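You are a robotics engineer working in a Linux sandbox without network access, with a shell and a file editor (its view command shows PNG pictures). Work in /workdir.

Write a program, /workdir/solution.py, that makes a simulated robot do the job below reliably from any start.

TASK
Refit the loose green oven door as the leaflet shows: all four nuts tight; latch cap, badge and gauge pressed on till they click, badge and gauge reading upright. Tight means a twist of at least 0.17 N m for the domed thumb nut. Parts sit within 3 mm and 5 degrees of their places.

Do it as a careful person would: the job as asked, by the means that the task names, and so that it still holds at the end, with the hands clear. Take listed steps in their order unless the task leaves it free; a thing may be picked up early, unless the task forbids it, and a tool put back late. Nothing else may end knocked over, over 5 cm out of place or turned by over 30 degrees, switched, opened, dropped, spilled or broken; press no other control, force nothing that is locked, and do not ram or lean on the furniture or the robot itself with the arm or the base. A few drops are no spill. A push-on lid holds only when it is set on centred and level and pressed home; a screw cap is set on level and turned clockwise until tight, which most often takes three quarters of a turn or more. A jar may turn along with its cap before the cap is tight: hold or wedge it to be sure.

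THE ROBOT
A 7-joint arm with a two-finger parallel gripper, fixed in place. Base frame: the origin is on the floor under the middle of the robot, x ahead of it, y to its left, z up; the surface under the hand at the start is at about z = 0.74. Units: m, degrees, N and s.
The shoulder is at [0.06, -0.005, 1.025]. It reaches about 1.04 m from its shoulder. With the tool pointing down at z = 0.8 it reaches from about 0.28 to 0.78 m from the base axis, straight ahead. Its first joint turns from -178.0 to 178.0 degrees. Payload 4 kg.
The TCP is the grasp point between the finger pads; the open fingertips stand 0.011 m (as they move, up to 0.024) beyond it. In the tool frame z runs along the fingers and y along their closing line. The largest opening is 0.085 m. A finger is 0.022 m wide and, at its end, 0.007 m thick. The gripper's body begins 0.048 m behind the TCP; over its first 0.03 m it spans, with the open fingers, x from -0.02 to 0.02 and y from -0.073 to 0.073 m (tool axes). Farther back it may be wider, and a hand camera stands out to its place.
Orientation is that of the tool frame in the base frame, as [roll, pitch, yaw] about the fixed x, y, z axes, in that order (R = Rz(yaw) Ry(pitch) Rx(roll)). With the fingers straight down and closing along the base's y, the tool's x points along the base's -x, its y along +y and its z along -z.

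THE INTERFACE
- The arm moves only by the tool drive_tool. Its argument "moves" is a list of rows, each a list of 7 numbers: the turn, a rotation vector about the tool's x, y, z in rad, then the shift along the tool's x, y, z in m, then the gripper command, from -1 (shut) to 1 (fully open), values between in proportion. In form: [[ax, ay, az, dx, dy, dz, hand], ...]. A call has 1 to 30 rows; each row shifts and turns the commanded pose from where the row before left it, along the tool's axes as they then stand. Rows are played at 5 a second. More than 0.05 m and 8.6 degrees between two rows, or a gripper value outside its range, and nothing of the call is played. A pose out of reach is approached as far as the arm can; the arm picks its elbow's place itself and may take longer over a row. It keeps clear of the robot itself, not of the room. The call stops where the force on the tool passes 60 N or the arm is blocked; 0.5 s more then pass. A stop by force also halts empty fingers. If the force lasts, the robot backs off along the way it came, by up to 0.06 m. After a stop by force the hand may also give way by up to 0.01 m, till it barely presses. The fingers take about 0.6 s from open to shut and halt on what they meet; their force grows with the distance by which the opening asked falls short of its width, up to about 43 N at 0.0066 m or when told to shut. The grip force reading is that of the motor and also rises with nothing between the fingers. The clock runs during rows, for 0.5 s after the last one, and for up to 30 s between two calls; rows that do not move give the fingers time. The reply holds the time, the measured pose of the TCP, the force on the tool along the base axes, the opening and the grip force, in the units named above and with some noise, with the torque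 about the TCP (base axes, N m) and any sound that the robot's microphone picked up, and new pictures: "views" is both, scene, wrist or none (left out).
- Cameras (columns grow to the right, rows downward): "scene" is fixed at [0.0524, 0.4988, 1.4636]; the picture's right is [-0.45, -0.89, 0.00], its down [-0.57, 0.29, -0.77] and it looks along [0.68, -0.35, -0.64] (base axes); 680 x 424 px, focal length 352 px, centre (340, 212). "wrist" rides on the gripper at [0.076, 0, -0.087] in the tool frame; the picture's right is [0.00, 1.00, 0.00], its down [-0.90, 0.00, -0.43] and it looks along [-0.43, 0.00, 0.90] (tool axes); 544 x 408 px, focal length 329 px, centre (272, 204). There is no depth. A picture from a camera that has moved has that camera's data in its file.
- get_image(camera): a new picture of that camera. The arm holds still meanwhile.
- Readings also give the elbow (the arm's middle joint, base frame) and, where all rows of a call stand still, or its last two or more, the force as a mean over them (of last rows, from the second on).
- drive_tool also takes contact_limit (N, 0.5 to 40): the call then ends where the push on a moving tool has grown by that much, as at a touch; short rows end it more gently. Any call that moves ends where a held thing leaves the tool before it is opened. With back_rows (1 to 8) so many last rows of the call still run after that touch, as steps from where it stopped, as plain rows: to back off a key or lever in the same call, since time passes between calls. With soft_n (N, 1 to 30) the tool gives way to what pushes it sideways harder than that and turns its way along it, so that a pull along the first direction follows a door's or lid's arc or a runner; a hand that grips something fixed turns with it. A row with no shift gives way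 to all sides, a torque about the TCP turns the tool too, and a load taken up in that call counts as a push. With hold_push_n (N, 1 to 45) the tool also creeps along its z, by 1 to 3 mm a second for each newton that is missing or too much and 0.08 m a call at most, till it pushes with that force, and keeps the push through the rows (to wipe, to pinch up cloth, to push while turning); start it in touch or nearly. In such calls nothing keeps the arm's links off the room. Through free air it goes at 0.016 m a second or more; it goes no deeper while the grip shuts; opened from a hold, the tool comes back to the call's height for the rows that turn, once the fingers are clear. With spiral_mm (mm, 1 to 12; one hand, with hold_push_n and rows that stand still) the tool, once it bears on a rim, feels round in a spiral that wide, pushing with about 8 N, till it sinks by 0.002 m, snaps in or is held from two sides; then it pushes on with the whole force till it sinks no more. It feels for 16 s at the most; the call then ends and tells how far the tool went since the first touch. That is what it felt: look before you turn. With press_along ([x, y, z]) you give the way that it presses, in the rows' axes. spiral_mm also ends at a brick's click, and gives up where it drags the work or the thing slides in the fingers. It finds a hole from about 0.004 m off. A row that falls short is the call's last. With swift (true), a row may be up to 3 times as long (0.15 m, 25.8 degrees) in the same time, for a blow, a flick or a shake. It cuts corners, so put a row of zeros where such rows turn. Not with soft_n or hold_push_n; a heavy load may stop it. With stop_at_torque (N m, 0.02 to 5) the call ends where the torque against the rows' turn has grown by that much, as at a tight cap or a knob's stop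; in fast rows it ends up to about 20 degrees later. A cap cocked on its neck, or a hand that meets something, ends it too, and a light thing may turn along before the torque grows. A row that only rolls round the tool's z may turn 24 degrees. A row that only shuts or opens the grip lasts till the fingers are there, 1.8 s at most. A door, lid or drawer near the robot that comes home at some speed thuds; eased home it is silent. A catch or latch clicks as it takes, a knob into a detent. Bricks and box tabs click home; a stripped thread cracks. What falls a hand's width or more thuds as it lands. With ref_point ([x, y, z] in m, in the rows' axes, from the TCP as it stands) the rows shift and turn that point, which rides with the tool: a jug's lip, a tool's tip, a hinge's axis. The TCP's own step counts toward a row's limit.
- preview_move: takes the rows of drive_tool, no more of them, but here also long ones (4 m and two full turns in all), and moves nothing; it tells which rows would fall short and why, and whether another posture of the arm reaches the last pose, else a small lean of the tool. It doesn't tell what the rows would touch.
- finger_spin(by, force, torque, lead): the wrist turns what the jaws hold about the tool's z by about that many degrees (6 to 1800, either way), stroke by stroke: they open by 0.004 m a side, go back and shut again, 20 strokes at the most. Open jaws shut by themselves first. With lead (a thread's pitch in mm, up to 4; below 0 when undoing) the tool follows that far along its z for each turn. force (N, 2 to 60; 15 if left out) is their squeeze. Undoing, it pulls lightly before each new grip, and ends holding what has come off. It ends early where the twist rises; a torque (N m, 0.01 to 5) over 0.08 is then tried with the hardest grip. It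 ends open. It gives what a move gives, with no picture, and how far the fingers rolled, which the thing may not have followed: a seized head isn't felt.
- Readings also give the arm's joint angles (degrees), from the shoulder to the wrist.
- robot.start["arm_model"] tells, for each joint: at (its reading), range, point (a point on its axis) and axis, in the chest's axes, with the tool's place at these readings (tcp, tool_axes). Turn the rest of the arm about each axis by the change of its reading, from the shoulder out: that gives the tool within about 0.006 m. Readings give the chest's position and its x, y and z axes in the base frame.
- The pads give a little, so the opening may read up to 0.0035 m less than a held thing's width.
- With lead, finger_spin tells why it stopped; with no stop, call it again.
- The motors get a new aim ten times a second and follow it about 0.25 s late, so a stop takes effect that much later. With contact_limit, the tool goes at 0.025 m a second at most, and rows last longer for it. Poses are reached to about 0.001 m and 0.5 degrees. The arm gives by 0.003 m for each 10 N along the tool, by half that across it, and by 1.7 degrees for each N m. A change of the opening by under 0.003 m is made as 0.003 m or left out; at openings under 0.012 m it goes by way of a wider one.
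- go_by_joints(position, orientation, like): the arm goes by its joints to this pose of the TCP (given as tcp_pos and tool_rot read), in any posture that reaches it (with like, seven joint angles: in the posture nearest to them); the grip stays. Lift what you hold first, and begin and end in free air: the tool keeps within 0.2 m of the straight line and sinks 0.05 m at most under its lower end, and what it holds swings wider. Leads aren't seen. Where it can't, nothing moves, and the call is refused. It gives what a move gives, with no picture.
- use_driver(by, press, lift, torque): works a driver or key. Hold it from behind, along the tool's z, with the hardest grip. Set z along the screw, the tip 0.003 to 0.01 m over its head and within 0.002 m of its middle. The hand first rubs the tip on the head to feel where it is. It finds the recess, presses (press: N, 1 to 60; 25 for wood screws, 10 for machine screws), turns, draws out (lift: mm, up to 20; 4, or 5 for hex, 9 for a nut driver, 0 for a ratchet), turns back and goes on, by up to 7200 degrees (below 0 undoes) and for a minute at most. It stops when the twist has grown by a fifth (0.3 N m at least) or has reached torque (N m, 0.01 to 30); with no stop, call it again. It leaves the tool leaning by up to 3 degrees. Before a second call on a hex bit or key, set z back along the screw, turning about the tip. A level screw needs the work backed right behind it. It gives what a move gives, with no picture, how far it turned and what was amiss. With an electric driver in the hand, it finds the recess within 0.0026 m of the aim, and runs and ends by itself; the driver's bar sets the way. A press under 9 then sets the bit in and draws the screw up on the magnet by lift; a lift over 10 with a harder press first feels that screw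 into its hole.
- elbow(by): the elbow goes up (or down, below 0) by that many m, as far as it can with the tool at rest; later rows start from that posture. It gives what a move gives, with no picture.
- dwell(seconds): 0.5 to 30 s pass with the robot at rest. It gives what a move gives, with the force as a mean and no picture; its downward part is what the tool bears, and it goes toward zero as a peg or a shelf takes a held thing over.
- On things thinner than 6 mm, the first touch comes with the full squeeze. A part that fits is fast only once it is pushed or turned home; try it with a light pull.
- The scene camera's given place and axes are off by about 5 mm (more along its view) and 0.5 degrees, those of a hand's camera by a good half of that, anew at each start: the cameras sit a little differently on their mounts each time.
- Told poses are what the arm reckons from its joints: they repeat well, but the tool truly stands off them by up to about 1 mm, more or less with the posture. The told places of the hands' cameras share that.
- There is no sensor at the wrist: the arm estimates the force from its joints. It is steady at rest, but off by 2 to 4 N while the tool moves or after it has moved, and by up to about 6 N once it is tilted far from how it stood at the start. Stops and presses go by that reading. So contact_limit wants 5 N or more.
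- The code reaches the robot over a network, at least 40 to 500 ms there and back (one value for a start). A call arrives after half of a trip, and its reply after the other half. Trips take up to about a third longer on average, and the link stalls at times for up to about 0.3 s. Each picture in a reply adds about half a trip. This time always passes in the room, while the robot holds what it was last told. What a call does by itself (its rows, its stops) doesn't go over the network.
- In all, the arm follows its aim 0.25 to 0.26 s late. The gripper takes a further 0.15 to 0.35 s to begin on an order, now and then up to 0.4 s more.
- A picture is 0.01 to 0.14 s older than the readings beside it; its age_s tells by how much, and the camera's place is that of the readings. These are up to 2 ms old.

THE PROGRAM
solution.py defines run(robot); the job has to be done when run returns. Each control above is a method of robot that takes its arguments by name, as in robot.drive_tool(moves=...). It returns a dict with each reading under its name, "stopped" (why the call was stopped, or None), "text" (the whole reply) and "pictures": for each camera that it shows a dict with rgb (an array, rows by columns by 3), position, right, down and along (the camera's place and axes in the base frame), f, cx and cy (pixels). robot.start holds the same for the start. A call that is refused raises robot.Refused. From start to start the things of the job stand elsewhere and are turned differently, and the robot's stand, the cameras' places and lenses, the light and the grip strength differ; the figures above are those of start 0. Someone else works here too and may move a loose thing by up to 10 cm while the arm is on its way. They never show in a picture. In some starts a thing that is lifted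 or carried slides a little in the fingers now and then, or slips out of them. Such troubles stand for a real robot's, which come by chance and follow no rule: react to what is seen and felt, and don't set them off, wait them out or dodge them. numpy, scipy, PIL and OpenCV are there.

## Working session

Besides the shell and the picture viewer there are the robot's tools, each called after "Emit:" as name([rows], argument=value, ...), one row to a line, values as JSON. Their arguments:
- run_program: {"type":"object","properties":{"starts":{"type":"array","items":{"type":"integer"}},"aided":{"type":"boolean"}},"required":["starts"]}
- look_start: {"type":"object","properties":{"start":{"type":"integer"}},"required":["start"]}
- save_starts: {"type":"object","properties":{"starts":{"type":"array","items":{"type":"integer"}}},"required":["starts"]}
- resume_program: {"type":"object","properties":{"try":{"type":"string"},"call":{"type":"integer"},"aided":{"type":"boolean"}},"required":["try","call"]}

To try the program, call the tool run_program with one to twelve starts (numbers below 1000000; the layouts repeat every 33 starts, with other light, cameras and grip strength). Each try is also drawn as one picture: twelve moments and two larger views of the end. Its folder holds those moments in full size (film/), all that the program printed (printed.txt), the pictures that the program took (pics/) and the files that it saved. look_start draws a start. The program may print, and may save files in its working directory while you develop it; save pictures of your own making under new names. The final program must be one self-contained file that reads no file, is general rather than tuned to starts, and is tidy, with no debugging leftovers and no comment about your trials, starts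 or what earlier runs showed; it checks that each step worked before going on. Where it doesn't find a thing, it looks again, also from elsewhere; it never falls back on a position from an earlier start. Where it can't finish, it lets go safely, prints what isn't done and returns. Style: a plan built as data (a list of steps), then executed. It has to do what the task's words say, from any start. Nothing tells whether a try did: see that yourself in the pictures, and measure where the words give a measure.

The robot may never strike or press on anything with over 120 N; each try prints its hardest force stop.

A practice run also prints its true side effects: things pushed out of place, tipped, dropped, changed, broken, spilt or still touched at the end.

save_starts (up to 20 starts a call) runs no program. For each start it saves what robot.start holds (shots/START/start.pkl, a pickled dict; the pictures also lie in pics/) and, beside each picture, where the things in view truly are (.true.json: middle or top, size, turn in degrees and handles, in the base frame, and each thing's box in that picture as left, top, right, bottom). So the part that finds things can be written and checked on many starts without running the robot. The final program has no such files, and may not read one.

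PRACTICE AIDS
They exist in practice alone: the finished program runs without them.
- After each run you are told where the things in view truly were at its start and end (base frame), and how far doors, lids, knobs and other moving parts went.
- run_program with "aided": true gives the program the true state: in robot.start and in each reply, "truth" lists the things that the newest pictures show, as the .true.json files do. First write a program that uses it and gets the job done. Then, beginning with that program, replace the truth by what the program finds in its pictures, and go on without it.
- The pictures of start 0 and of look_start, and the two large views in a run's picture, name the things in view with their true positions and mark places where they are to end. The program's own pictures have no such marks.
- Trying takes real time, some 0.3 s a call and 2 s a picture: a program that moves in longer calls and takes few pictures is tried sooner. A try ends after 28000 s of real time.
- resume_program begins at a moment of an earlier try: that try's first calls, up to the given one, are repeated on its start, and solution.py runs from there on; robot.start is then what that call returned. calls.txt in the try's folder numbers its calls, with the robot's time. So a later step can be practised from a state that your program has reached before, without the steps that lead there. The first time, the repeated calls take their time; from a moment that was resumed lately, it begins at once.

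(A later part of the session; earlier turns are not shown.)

View /workdir/tmp/a.png

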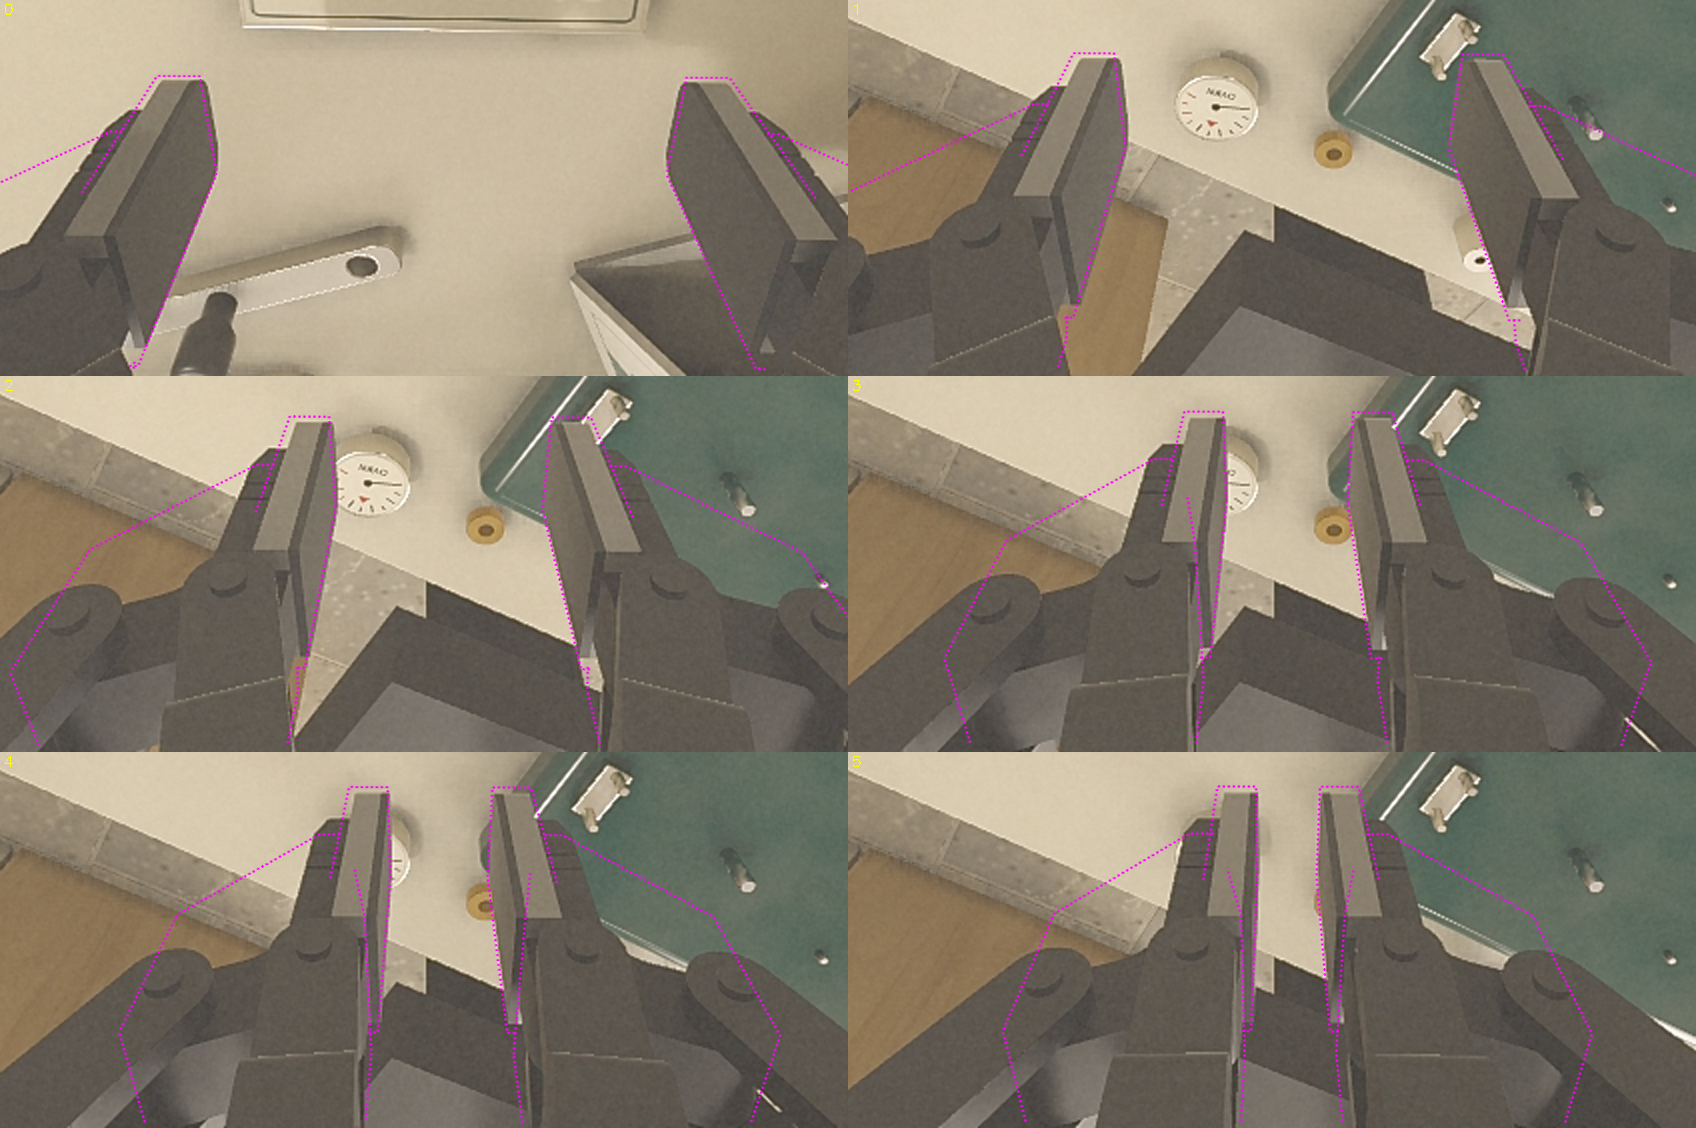

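View /workdir/tmp/b.png

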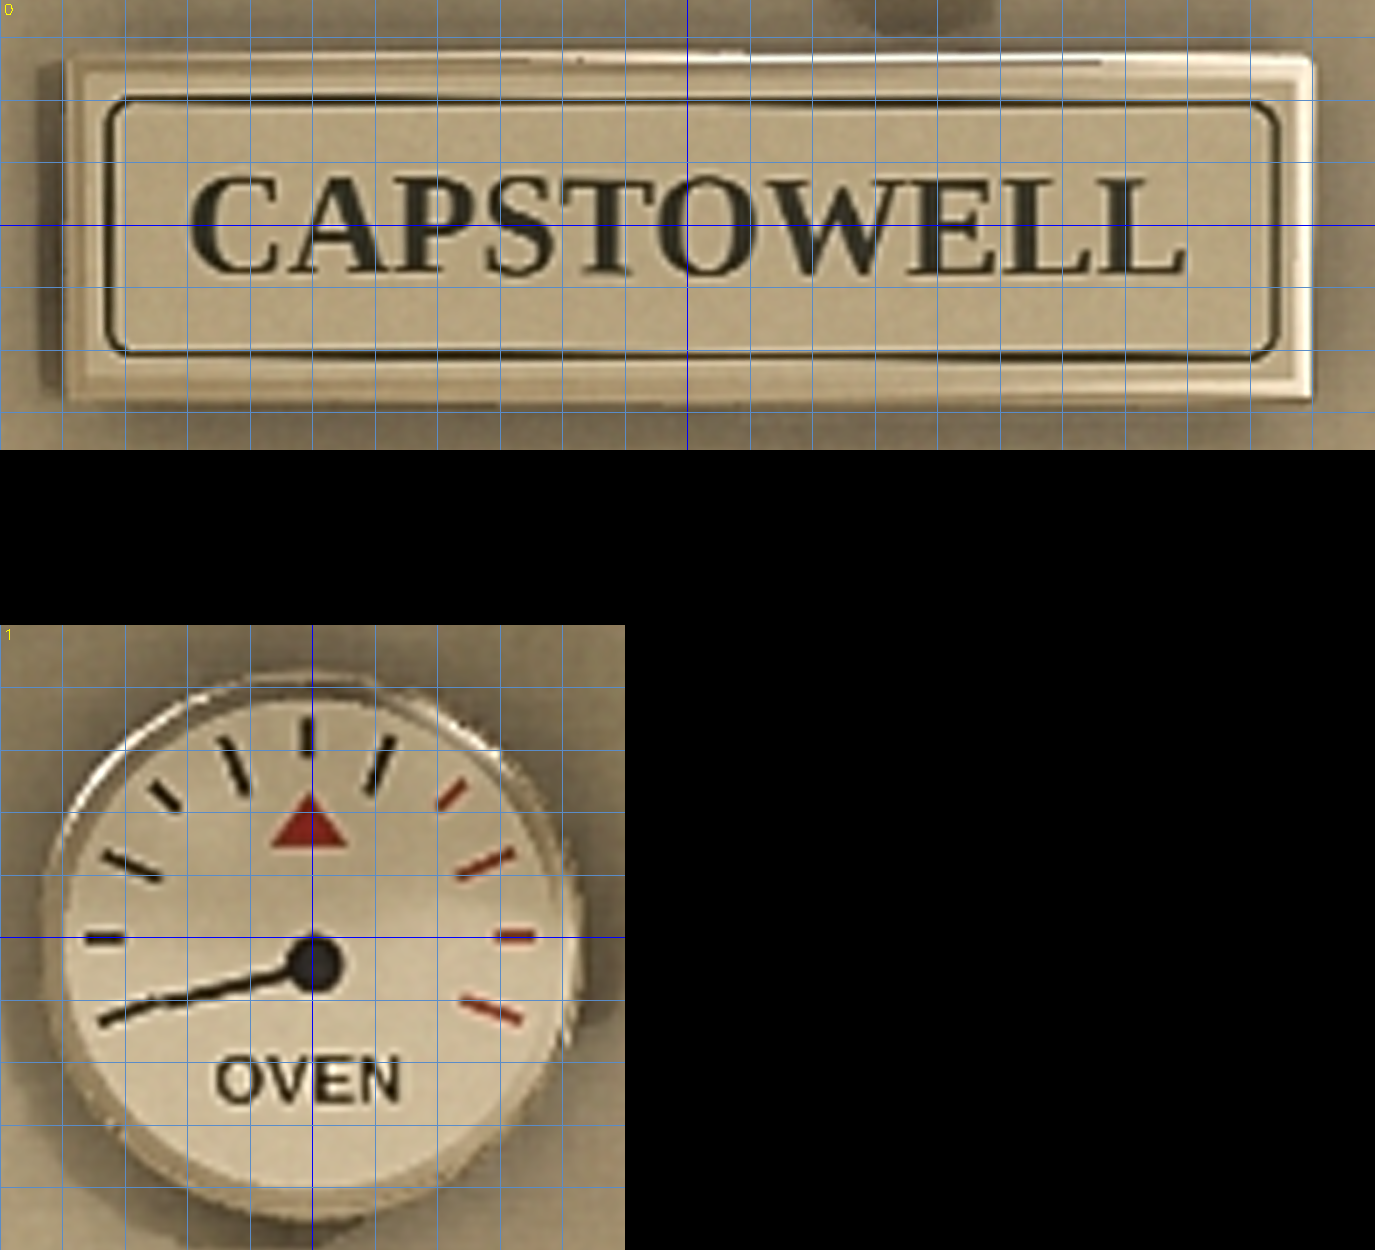

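```bash
cd /workdir; ls; ls dev runs; cat dev/base.py; cat dev/util.py; cat dev/lay.py
```

```text
dev
pics
runs
shots
solution.py
start0
tmp
dev:
ba.py
base.py
core.py
door0.py
door8.pkl
door8b.pkl
doors.pkl
fitdoor.py
fitdoor2.py
fitfinger.py
fitparts.py
lay.py
util.py

runs:
002_start1
004_start1
005_start8
006_start8
007_start8
import numpy as np, cv2, pickle
from scipy.spatial.transform import Rotation as Rot

def Rz(a):
    return Rot.from_euler('z', a, degrees=True).as_matrix()
def wrap(a):
    return (a + 180.0) % 360.0 - 180.0
CAM_T = np.array([0.076, 0, -0.087])
SH = np.array([0.06, 0, 1.025])
def down(yaw, lean=0.0):
    """tool down, camera side pointing to azimuth yaw; lean>0 swings the fingers toward the camera side"""
    return Rz(yaw) @ Rot.from_euler('y', -lean, degrees=True).as_matrix() @ np.diag([1., -1., -1.])
def azim(p):
    return np.degrees(np.arctan2(p[1]-SH[1], p[0]-SH[0]))
def split(R):
    z = R[:, 2]; ax = np.cross([0,0,-1.], z); s = np.linalg.norm(ax)
    rv = ax / s * np.arctan2(s, -z[2]) if s > 1e-9 else np.zeros(3)
    F = Rot.from_rotvec(-rv).as_matrix() @ R
    return rv, np.degrees(np.arctan2(F[1,0], F[0,0]))
class Arm:
    def __init__(s, robot):
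        s.r = robot; s.last = robot.start; s.hand = 1.0; s.shots = []
    @property
    def p(s): return np.array(s.last['tcp_pos'], float)
    @property
    def R(s): return Rot.from_euler('xyz', s.last['tool_rot'], degrees=True).as_matrix()
    def take(s, r):
        s.last = r
        if r['stopped']: print('STOP', r['stopped'])
        if r.get('pictures'): s.shots.append({k: v for k, v in r.items() if k != 'arm_model'})
        return r
    def rows(s, p, R, step=0.045, turn=8.0):
        p0, R0 = s.p, s.R
        t0, y0 = split(R0); t1, y1 = split(R)
        y0 = azim(p0) + wrap(y0 - azim(p0)); y1 = azim(p) + wrap(y1 - azim(p))
        n = int(max(1, np.ceil(np.linalg.norm(p - p0) / step), np.ceil(np.hypot(y1-y0, np.degrees(np.linalg.norm(t1-t0))) / turn)))
        out = []; Rc = R0
        for i in range(1, n+1):
            Rn = Rot.from_rotvec(t0 + (t1-t0)*i/n).as_matrix() @ down(y0 + (y1-y0)*i/n)
            out.append([*Rot.from_matrix(Rc.T @ Rn).as_rotvec(), *(Rc.T @ (p - p0) / n), s.hand])
            Rc = Rn
        return [[float(v) for v in r] for r in out]
    def go(s, p, R, step=0.045, turn=8.0, still=0, **kw):
        rows = s.rows(np.array(p, float), R, step, turn) + [[0,0,0,0,0,0,s.hand]]*still
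        while len(rows) > 30:
            s.take(s.r.drive_tool(moves=rows[:30])); rows = rows[30:]
        return s.take(s.r.drive_tool(moves=rows, **kw))
    def home(s, p, yaw):
        az = azim(p)
        return s.take(s.r.go_by_joints(position=list(map(float,p)), orientation=list(map(float,Rot.from_matrix(down(yaw)).as_euler('xyz', degrees=True))), like=[float(az), 15, 0, 85, 0, 80, float(wrap(yaw-az))]))
    def view(s, target, yaw, lean, dist, **kw):
        R = down(yaw, lean)
        cam = np.array(target) - R @ np.array([-0.43, 0, 0.9028]) * dist
        p = cam - R @ CAM_T
        r = s.go(p, R, still=1, views='wrist')
        print('view', np.round(target,3), yaw, lean, 'err', np.round((s.p-p)*1000,1), np.round(np.degrees(Rot.from_matrix(s.R.T@R).as_rotvec()),2), s.last['joint angles'], s.last['force'])
        return r
    def save(s, name='shots.pkl'):
        pickle.dump(s.shots, open(name, 'wb'))
import pickle, numpy as np, cv2, glob
def load(p):
    return pickle.load(open(glob.glob(f'/workdir/runs/{p}*/shots.pkl')[0],'rb'))
def sheet(ims, name, cols=3, scale=1.0, labels=None, gamma=1.0):
    out=[]
    for i,im in enumerate(ims):
        im=np.ascontiguousarray(im[...,::-1]) if im.ndim==3 else cv2.cvtColor(im,cv2.COLOR_GRAY2BGR)
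        if gamma!=1: im=(255*(im/255.)**gamma).astype(np.uint8)
        if scale!=1: im=cv2.resize(im,None,fx=scale,fy=scale,interpolation=cv2.INTER_CUBIC if scale>1 else cv2.INTER_AREA)
        cv2.putText(im,str(labels[i] if labels is not None else i),(3,14),0,0.5,(0,255,255),1)
        out.append(im)
    h=max(i.shape[0] for i in out); w=max(i.shape[1] for i in out)
    out=[cv2.copyMakeBorder(i,0,h-i.shape[0],0,w-i.shape[1],0) for i in out]
    while len(out)%cols: out.append(np.zeros_like(out[0]))
    cv2.imwrite(f'/workdir/tmp/{name}.png',np.vstack([np.hstack(out[i:i+cols]) for i in range(0,len(out),cols)]))
import json,pickle,numpy as np,cv2
def truth(s):
    th={}
    for c in ['scene','wrist']:
        for t in json.load(open(f'/workdir/shots/{s}/pics/000_{c}.true.json'))['things']:
            th[(t['name'],tuple(t['centre']))]=t
    return list(th.values())
if __name__=='__main__':
  for s in range(40):
    d=pickle.load(open(f'/workdir/shots/{s}/start.pkl','rb'))
    T=truth(s)
    door=[t for t in T if t['name']=='loose oven door']
    r=[(np.hypot(*t['centre'][:2]),t['name']) for t in T if 'model' not in t['name'] and t['name'] not in('leaflet','loose oven door')]
    print(s,len(r),d['tcp_pos'],[round(j) for j in d['joint angles']],door and (door[0]['centre'],door[0]['yaw']),'%.2f %s'%min(r),'%.2f %s'%max(r), [ (t['centre'],t['yaw']) for t in T if t['name']=='leaflet'])
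```

```bash
cd /workdir; cat dev/core.py; cat dev/ba.py; cat dev/door0.py
```

```text
import numpy as np, cv2
from scipy.spatial import ConvexHull
from scipy.spatial.transform import Rotation as Rot
MM = 1e-3

def pose(p=(0, 0, 0), yaw=0.0):
    T = np.eye(4); c, s = np.cos(np.radians(yaw)), np.sin(np.radians(yaw))
    T[:2, :2] = [[c, -s], [s, c]]; T[:3, 3] = p
    return T
def nudge(d):
    T = np.eye(4); T[:3, :3] = Rot.from_rotvec(d[3:]).as_matrix(); T[:3, 3] = d[:3]
    return T
def apply(T, P):
    return np.asarray(P, float) @ T[:3, :3].T + T[:3, 3]
inv = np.linalg.inv

def circle(r, z, x=0, y=0, n=32):
    a = np.arange(n) * 2 * np.pi / n
    return np.c_[x + r * np.cos(a), y + r * np.sin(a), np.full(n, z)]
def turned(profile, x=0, y=0, n=32):
    return np.vstack([circle(r, z, x, y, n) for r, z in profile])
def oblong(x0, x1, width, z, r0, r1=None, inset=0, y=0):
    r1 = r0 if r1 is None else r1
    h = width / 2
    out = []
    for k, (cx, cy, r) in enumerate([(x1 - r1, h - r1, r1), (x0 + r0, h - r0, r0), (x0 + r0, r0 - h, r0), (x1 - r1, r1 - h, r1)]):
        a = (k + np.linspace(0, 1, 6)) * np.pi / 2; q = max(r - inset, 0.05)
        out.append(np.c_[cx + q * np.cos(a), y + cy + q * np.sin(a), np.full(6, z)])
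    return np.vstack(out)
def slab(x0, x1, width, z0, z1, r0, r1=None, fillet=0.5, y=0):
    a = np.linspace(0, np.pi / 2, 4)
    return np.vstack([oblong(x0, x1, width, z, r0, r1, fillet * (1 - np.cos(b)), y)
                      for b in a for z in (z0 + fillet * (1 - np.sin(b)), z1 - fillet * (1 - np.sin(b)))])

class Model:
    def __init__(self, lumps, rims=(), holes=()):
        groups = [*lumps, *rims, *holes]
        self.V = np.vstack(groups) * MM
        ends = np.cumsum([0] + [len(g) for g in groups])
        self.idx = [np.arange(a, b) for a, b in zip(ends, ends[1:])]
        self.nl, self.nr = len(lumps), len(rims)
        self._planes = None
    @property
    def planes(self):
        if self._planes is None:
            self._planes = [np.unique(ConvexHull(self.V[i]).equations.round(7), axis=0) for i in self.idx[:self.nl]]
        return self._planes
    def hides(self, eye, P, skin=0.4 * MM):
        out = np.zeros(len(P), bool)
        for E in self.planes:
            a = E[:, :3] @ eye + E[:, 3] + skin
            b = P @ E[:, :3].T + E[:, 3] + skin
            with np.errstate(all='ignore'):
                t = a / (a - b)
            enter = np.where((a > 0) & (b <= 0), t, 0).max(1)
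            leave = np.where((a <= 0) & (b > 0), t, 1).min(1)
            out |= (enter < leave) & ~((a > 0) & (b > 0)).any(1)
        return out
    def edges(self, view, T, gap=2.0):
        """samples: ia, ib, t, group"""
        uv, z = view.project(apply(T, self.V))
        out = []
        for g, i in enumerate(self.idx):
            if z[i].min() < 0.02: 
                if g >= self.nl or z[i].max() < 0.05: continue
                i = i[z[i] > 0.02]
                if len(i) < 3: continue
            if g < self.nl:
                i = i[cv2.convexHull(uv[i].astype(np.float32), clockwise=True, returnPoints=False)[:, 0]]
            j = np.roll(i, -1)
            L = np.linalg.norm(uv[j] - uv[i], axis=1); c = np.r_[0, np.cumsum(L)]
            s = np.arange(gap / 2, min(c[-1], 6000), gap); k = np.searchsorted(c, s, 'right') - 1
            t = (s - c[k]) / L[k]
            t = t * z[i[k]] / (t * z[i[k]] + (1 - t) * z[j[k]])
            out.append(np.c_[i[k], j[k], t, np.full(len(k), g)])
        S = np.vstack(out) if out else np.zeros((0, 4))
        ia, ib, t, g = S[:, 0].astype(int), S[:, 1].astype(int), S[:, 2:3], S[:, 3].astype(int)
        P = self.V[ia] * (1 - t) + self.V[ib] * t
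        q, _ = view.project(apply(T, P))
        ok = view.sees(q)
        ok[ok] = ~self.hides(apply(inv(T), view.T[:3, 3]), P[ok])
        d = uv[ib] - uv[ia]; d /= np.linalg.norm(d, axis=1, keepdims=True)
        n = np.c_[-d[:, 1], d[:, 0]]
        return dict(P=P[ok], uv=q[ok], n=n[ok], g=g[ok], ia=ia[ok], ib=ib[ok], t=t[ok])

class View:
    def __init__(self, pic, mount=np.eye(4), width=0.085):
        self.rgb = pic['rgb']; self.f = pic['f']; self.c = np.array([pic['cx'], pic['cy']]) - 0.5
        self.told = np.eye(4); A = np.array([pic['right'], pic['down'], pic['along']], float).T
        self.told[:3, :3] = Rot.from_matrix(A).as_matrix(); self.told[:3, 3] = pic['position']
        self.mount = mount
        im = cv2.GaussianBlur(self.rgb.astype(np.float32), (0, 0), 0.7)
        self.gx = cv2.Scharr(im, -1, 1, 0) / 32; self.gy = cv2.Scharr(im, -1, 0, 1) / 32
        self.free = np.ones(self.rgb.shape[:2], np.uint8)
        self.free[:3] = self.free[-3:] = self.free[:, :3] = self.free[:, -3:] = 0
        for s in (1, -1):
            poly = np.array([(175, 252), (130, 252), (0, 350), (0, 408), (125, 408), (178, 305)])
            cv2.fillPoly(self.free, [np.c_[272 + s * (poly[:, 0] - 272), poly[:, 1]]], 0)
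    @property
    def T(self): return self.told @ self.mount
    def project(self, P):
        q = apply(inv(self.T), P)
        return self.f * q[..., :2] / np.maximum(q[..., 2:], 1e-3) + self.c, q[..., 2]
    def sees(self, uv):
        h, w = self.free.shape
        return self.free[np.clip(uv[..., 1].round(), 0, h - 1).astype(int), np.clip(uv[..., 0].round(), 0, w - 1).astype(int)] > 0
    def peaks(self, uv, n, reach, sign=None):
        o = np.arange(-reach - 0.5, reach + 0.6, 0.5)
        at = (uv[:, None] + o[None, :, None] * n[:, None]).astype(np.float32)
        gx, gy = (cv2.remap(g, at, None, cv2.INTER_CUBIC) for g in (self.gx, self.gy))
        nx, ny = n[:, 0, None, None], n[:, 1, None, None]
        across = gx * nx + gy * ny
        a = np.sqrt((across ** 2).mean(2)); b = np.sqrt(((gy * nx - gx * ny) ** 2).mean(2))
        if sign is not None:
            a = np.where(across.sum(2) * sign[:, None] < 0, 0, a)
        l, m, r = a[:, :-2], a[:, 1:-1], a[:, 2:]
        top = (m > l) & (m >= r)
        off = o[1:-1] + 0.25 * (r - l) / np.where(top, 2 * m - l - r, 1) * top
        s = top * m / (2.0 + 0.5 * m + 0.5 * a.max(1, keepdims=True)) * (m ** 2 / (m ** 2 + b[:, 1:-1] ** 2 + 1e-6)) ** 2
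        return off, s
from core import *
from util import *
import sys
def ba(views, build, prm, free, T0, mount, sched, prior={}, weight=None, fit_mount=True, gap=2.0, dark=()):
    """prm: dict of shape parameters (mm), with X, Y, YAW for the pose"""
    prm=dict(prm); mount=np.array(mount,float)
    def world(prm):
        M=build(prm); return M, T0@pose([prm['X']*MM,prm['Y']*MM,prm.get('Z',0)*MM],prm['YAW'])
    for reach,sig in sched:
        M,T=world(prm); W=apply(T,M.V)
        dW=[]
        for k in free:
            M2,T2=world({**prm,k:prm[k]+0.01}); dW.append((apply(T2,M2.V)-W)/0.01)
        J=[];O=[];S=[];info=[]
        for vi,v in enumerate(views):
            v.mount=nudge(mount); e=M.edges(v,T,gap)
            if not len(e['P']): continue
            sign=np.where(e['g']>=M.nl+M.nr,1,0)
            for g in dark: sign[e['g']==g]=1
            off,s=v.peaks(e['uv'],e['n'],reach,sign)
            if weight is not None: s=s*weight(e['g'])[:,None]
            P=apply(T,e['P']); cols=[]
            for d in dW:
                dP=d[e['ia']]*(1-e['t'])+d[e['ib']]*e['t']
                cols.append(((v.project(P+dP*0.01)[0]-e['uv'])*e['n']).sum(1)/0.01)
            for k in range(6):
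                v.mount=nudge(mount+np.eye(6)[k]*1e-5); cols.append(((v.project(P)[0]-e['uv'])*e['n']).sum(1)/1e-5*MM*fit_mount)
            v.mount=nudge(mount)
            J.append(np.array(cols).T);O.append(off);S.append(s);info.append(np.c_[np.full(len(P),vi),e['g']])
        J=np.vstack(J);O=np.vstack(O);S=np.vstack(S);info=np.vstack(info)
        x=np.zeros(J.shape[1]); lam=np.r_[[prior.get(k,0.05) for k in free],[0.05]*6]
        for it in range(15):
            a=S*np.exp(-(O-(J@x)[:,None])**2/2/sig**2); w=a.sum(1)+1e-9; tg=(a*O).sum(1)/w
            x=np.linalg.solve((J.T*w)@J+np.diag(lam),(J.T*w)@tg)
        for k,d in zip(free,x): prm[k]+=d
        mount+=x[-6:]*MM
        print(reach,sig,'score %.3f rms %.3f'%(a.max(1).mean(),np.sqrt((w*(tg-J@x)**2).sum()/w.sum())),'mount',np.round(mount*1000,2))
    for v in views: v.mount=nudge(mount)
    return prm,mount,world(prm),(info,w,tg-J@x)
def overlay(v,M,T,box=None,scale=3,pad=15,gamma=0.85):
    e=M.edges(v,T,2.5)
    if box is None:
        if not len(e['uv']): return np.zeros((10,10,3),np.uint8)
        box=np.r_[e['uv'].min(0)-pad,e['uv'].max(0)+pad]
    x0,y0,x1,y1=np.clip(np.array(box).astype(int),0,[543,407,544,408])
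    im=cv2.resize((255*(v.rgb[y0:y1,x0:x1]/255.)**gamma).astype(np.uint8),None,fx=scale,fy=scale,interpolation=cv2.INTER_CUBIC)
    for q in ((e['uv']-[x0,y0]+.5)*scale-.5): cv2.circle(im,(int(q[0]*16),int(q[1]*16)),10,(255,0,255),-1,cv2.LINE_AA,4)
    return im

def ba2(views, build, prm, free, T0, mount, sched, prior={}, weight=None, gap=2.0, dark=(), vt=3.0, vr=1.0, mp=0.05, fit_f=False, quiet=False):
    """as ba, with a small pose correction per view (in the camera frame, mm and mrad)"""
    prm=dict(prm); mount=np.array(mount,float); nv=len(views); own=np.array([getattr(v,'own',np.zeros(6)) for v in views])
    def world(prm):
        M=build(prm); return M, T0@pose([prm['X']*MM,prm['Y']*MM,prm.get('Z',0)*MM],prm['YAW'])
    for reach,sig in sched:
        M,T=world(prm); W=apply(T,M.V); dW=[]
        for k in free:
            M2,T2=world({**prm,k:prm[k]+0.01}); dW.append((apply(T2,M2.V)-W)/0.01)
        nf=len(free); N=nf+8+6*nv; blocks=[]
        for vi,v in enumerate(views):
            m=mount+own[vi]; v.mount=nudge(m); e=M.edges(v,T,gap)
            if not len(e['P']): continue
            sign=np.where(e['g']>=M.nl+M.nr,1,0)
            for g in dark: sign[e['g']==g]=1
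            off,s=v.peaks(e['uv'],e['n'],reach,sign)
            if weight is not None: s=s*weight(e['g'])[:,None]
            P=apply(T,e['P']); cols=[]; mc=[]
            for d in dW:
                dP=d[e['ia']]*(1-e['t'])+d[e['ib']]*e['t']
                cols.append(((v.project(P+dP*0.01)[0]-e['uv'])*e['n']).sum(1)/0.01)
            for k in range(6):
                v.mount=nudge(m+np.eye(6)[k]*1e-5); mc.append(((v.project(P)[0]-e['uv'])*e['n']).sum(1)/1e-5*MM)
            v.mount=nudge(m)
            q=e['uv']-v.c; lens=[(q*e['n']).sum(1)*1e-3*fit_f,(q*e['n']).sum(1)*(q**2).sum(1)/v.f**2*1e-3*fit_f]
            blocks.append((np.r_[0:nf+8,nf+8+6*vi:nf+14+6*vi],np.array(cols+mc+lens+mc).T,off,s,e['g']))
        lam=np.r_[[prior.get(k,0.05) for k in free],[mp]*6,[.01,.01],np.tile([vt]*3+[vr]*3,nv)]
        x=np.zeros(N); x0=np.r_[np.zeros(nf+8),own.ravel()/MM]
        for it in range(15):
            H=np.diag(lam); b=-lam*x0; sc=[];ee=0;ww=0
            for ix,J,O,S,g in blocks:
                d=J@x[ix]; a=S*np.exp(-(O-d[:,None])**2/2/sig**2); w=a.sum(1)+1e-9; tg=(a*O).sum(1)/w
                H[np.ix_(ix,ix)]+=(J.T*w)@J; b[ix]+=(J.T*w)@tg; sc.append(a.max(1)); ee+=(w*(tg-d)**2).sum(); ww+=w.sum()
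            x=np.linalg.solve(H,b)
        for k,d in zip(free,x): prm[k]+=d
        mount+=x[nf:nf+6]*MM; own+=x[nf+8:].reshape(-1,6)*MM
        if not quiet: print(reach,sig,'score %.3f rms %.3f'%(np.concatenate(sc).mean(),np.sqrt(ee/ww)),'mount',np.round(mount*1000,2),'lens',x[nf+6:nf+8].round(2))
    for v,o in zip(views,own): v.mount=nudge(mount+o); v.own=o
    return prm,mount,world(prm),np.concatenate(sc).mean()
import pickle, numpy as np, cv2
from lay import truth
from util import *
def proj(p, P):
    A=np.array([p['right'],p['down'],p['along']]); q=(P-p['position'])@A.T
    z=np.maximum(q[...,2],1e-3)
    return np.stack([p['f']*q[...,0]/z+p['cx']-.5,p['f']*q[...,1]/z+p['cy']-.5],-1).astype(np.float32)
def find_door(pics):
    cell=0.008
    xs=np.arange(-0.4,1.1,cell); ys=np.arange(-1.0,1.0,cell)
    X,Y=np.meshgrid(xs,ys); P=np.dstack([X,Y,np.full_like(X,0.77)])
    num=np.zeros(X.shape,np.float32); den=num.copy()
    for p in pics:
        im=cv2.GaussianBlur(p['rgb'].astype(np.float32),(0,0),1.2)+8
        g=np.log(im[...,1]/im[...,0]); 
        lum=im.mean(2); ref=np.median(g[lum>np.median(lum)])
        g=np.clip((g-ref-0.03)/0.12,0,1).astype(np.float32)
        uv=proj(p,P)
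        num+=cv2.remap(g,uv,None,cv2.INTER_LINEAR); den+=cv2.remap(np.ones_like(g),uv,None,cv2.INTER_LINEAR)
    G=np.where(den>0.5,num/np.maximum(den,.5),0.3).astype(np.float32)
    k=np.arange(-36,37)*cell; U,V=np.meshgrid(k,k); best=(-1,)
    for yaw in range(0,180,3):
        c,s=np.cos(np.radians(yaw)),np.sin(np.radians(yaw))
        d=np.maximum(abs(U*c+V*s)-0.195,abs(-U*s+V*c)-0.135)
        a=(d<0).astype(np.float32); b=((d>0)&(d<0.03)).astype(np.float32)
        R=cv2.filter2D(G,-1,a/a.sum()-0.6*b/b.sum())
        i=np.unravel_index(R.argmax(),R.shape)
        if R[i]>best[0]: best=(R[i],X[i],Y[i],yaw-180)
    return best,G
if __name__=='__main__':
  ims=[];doors={}
  for s in range(40):
    d=pickle.load(open(f'/workdir/shots/{s}/start.pkl','rb'))
    b,G=find_door([d['pictures']['scene']])
    door=[(t['centre'],t['yaw']) for t in truth(s) if t['name']=='loose oven door']
    print(s,np.round(b,3),door); ims.append((G*255).astype(np.uint8)); doors[s]=b
  sheet(ims,'a',10); pickle.dump(doors,open('doors.pkl','wb'))
```

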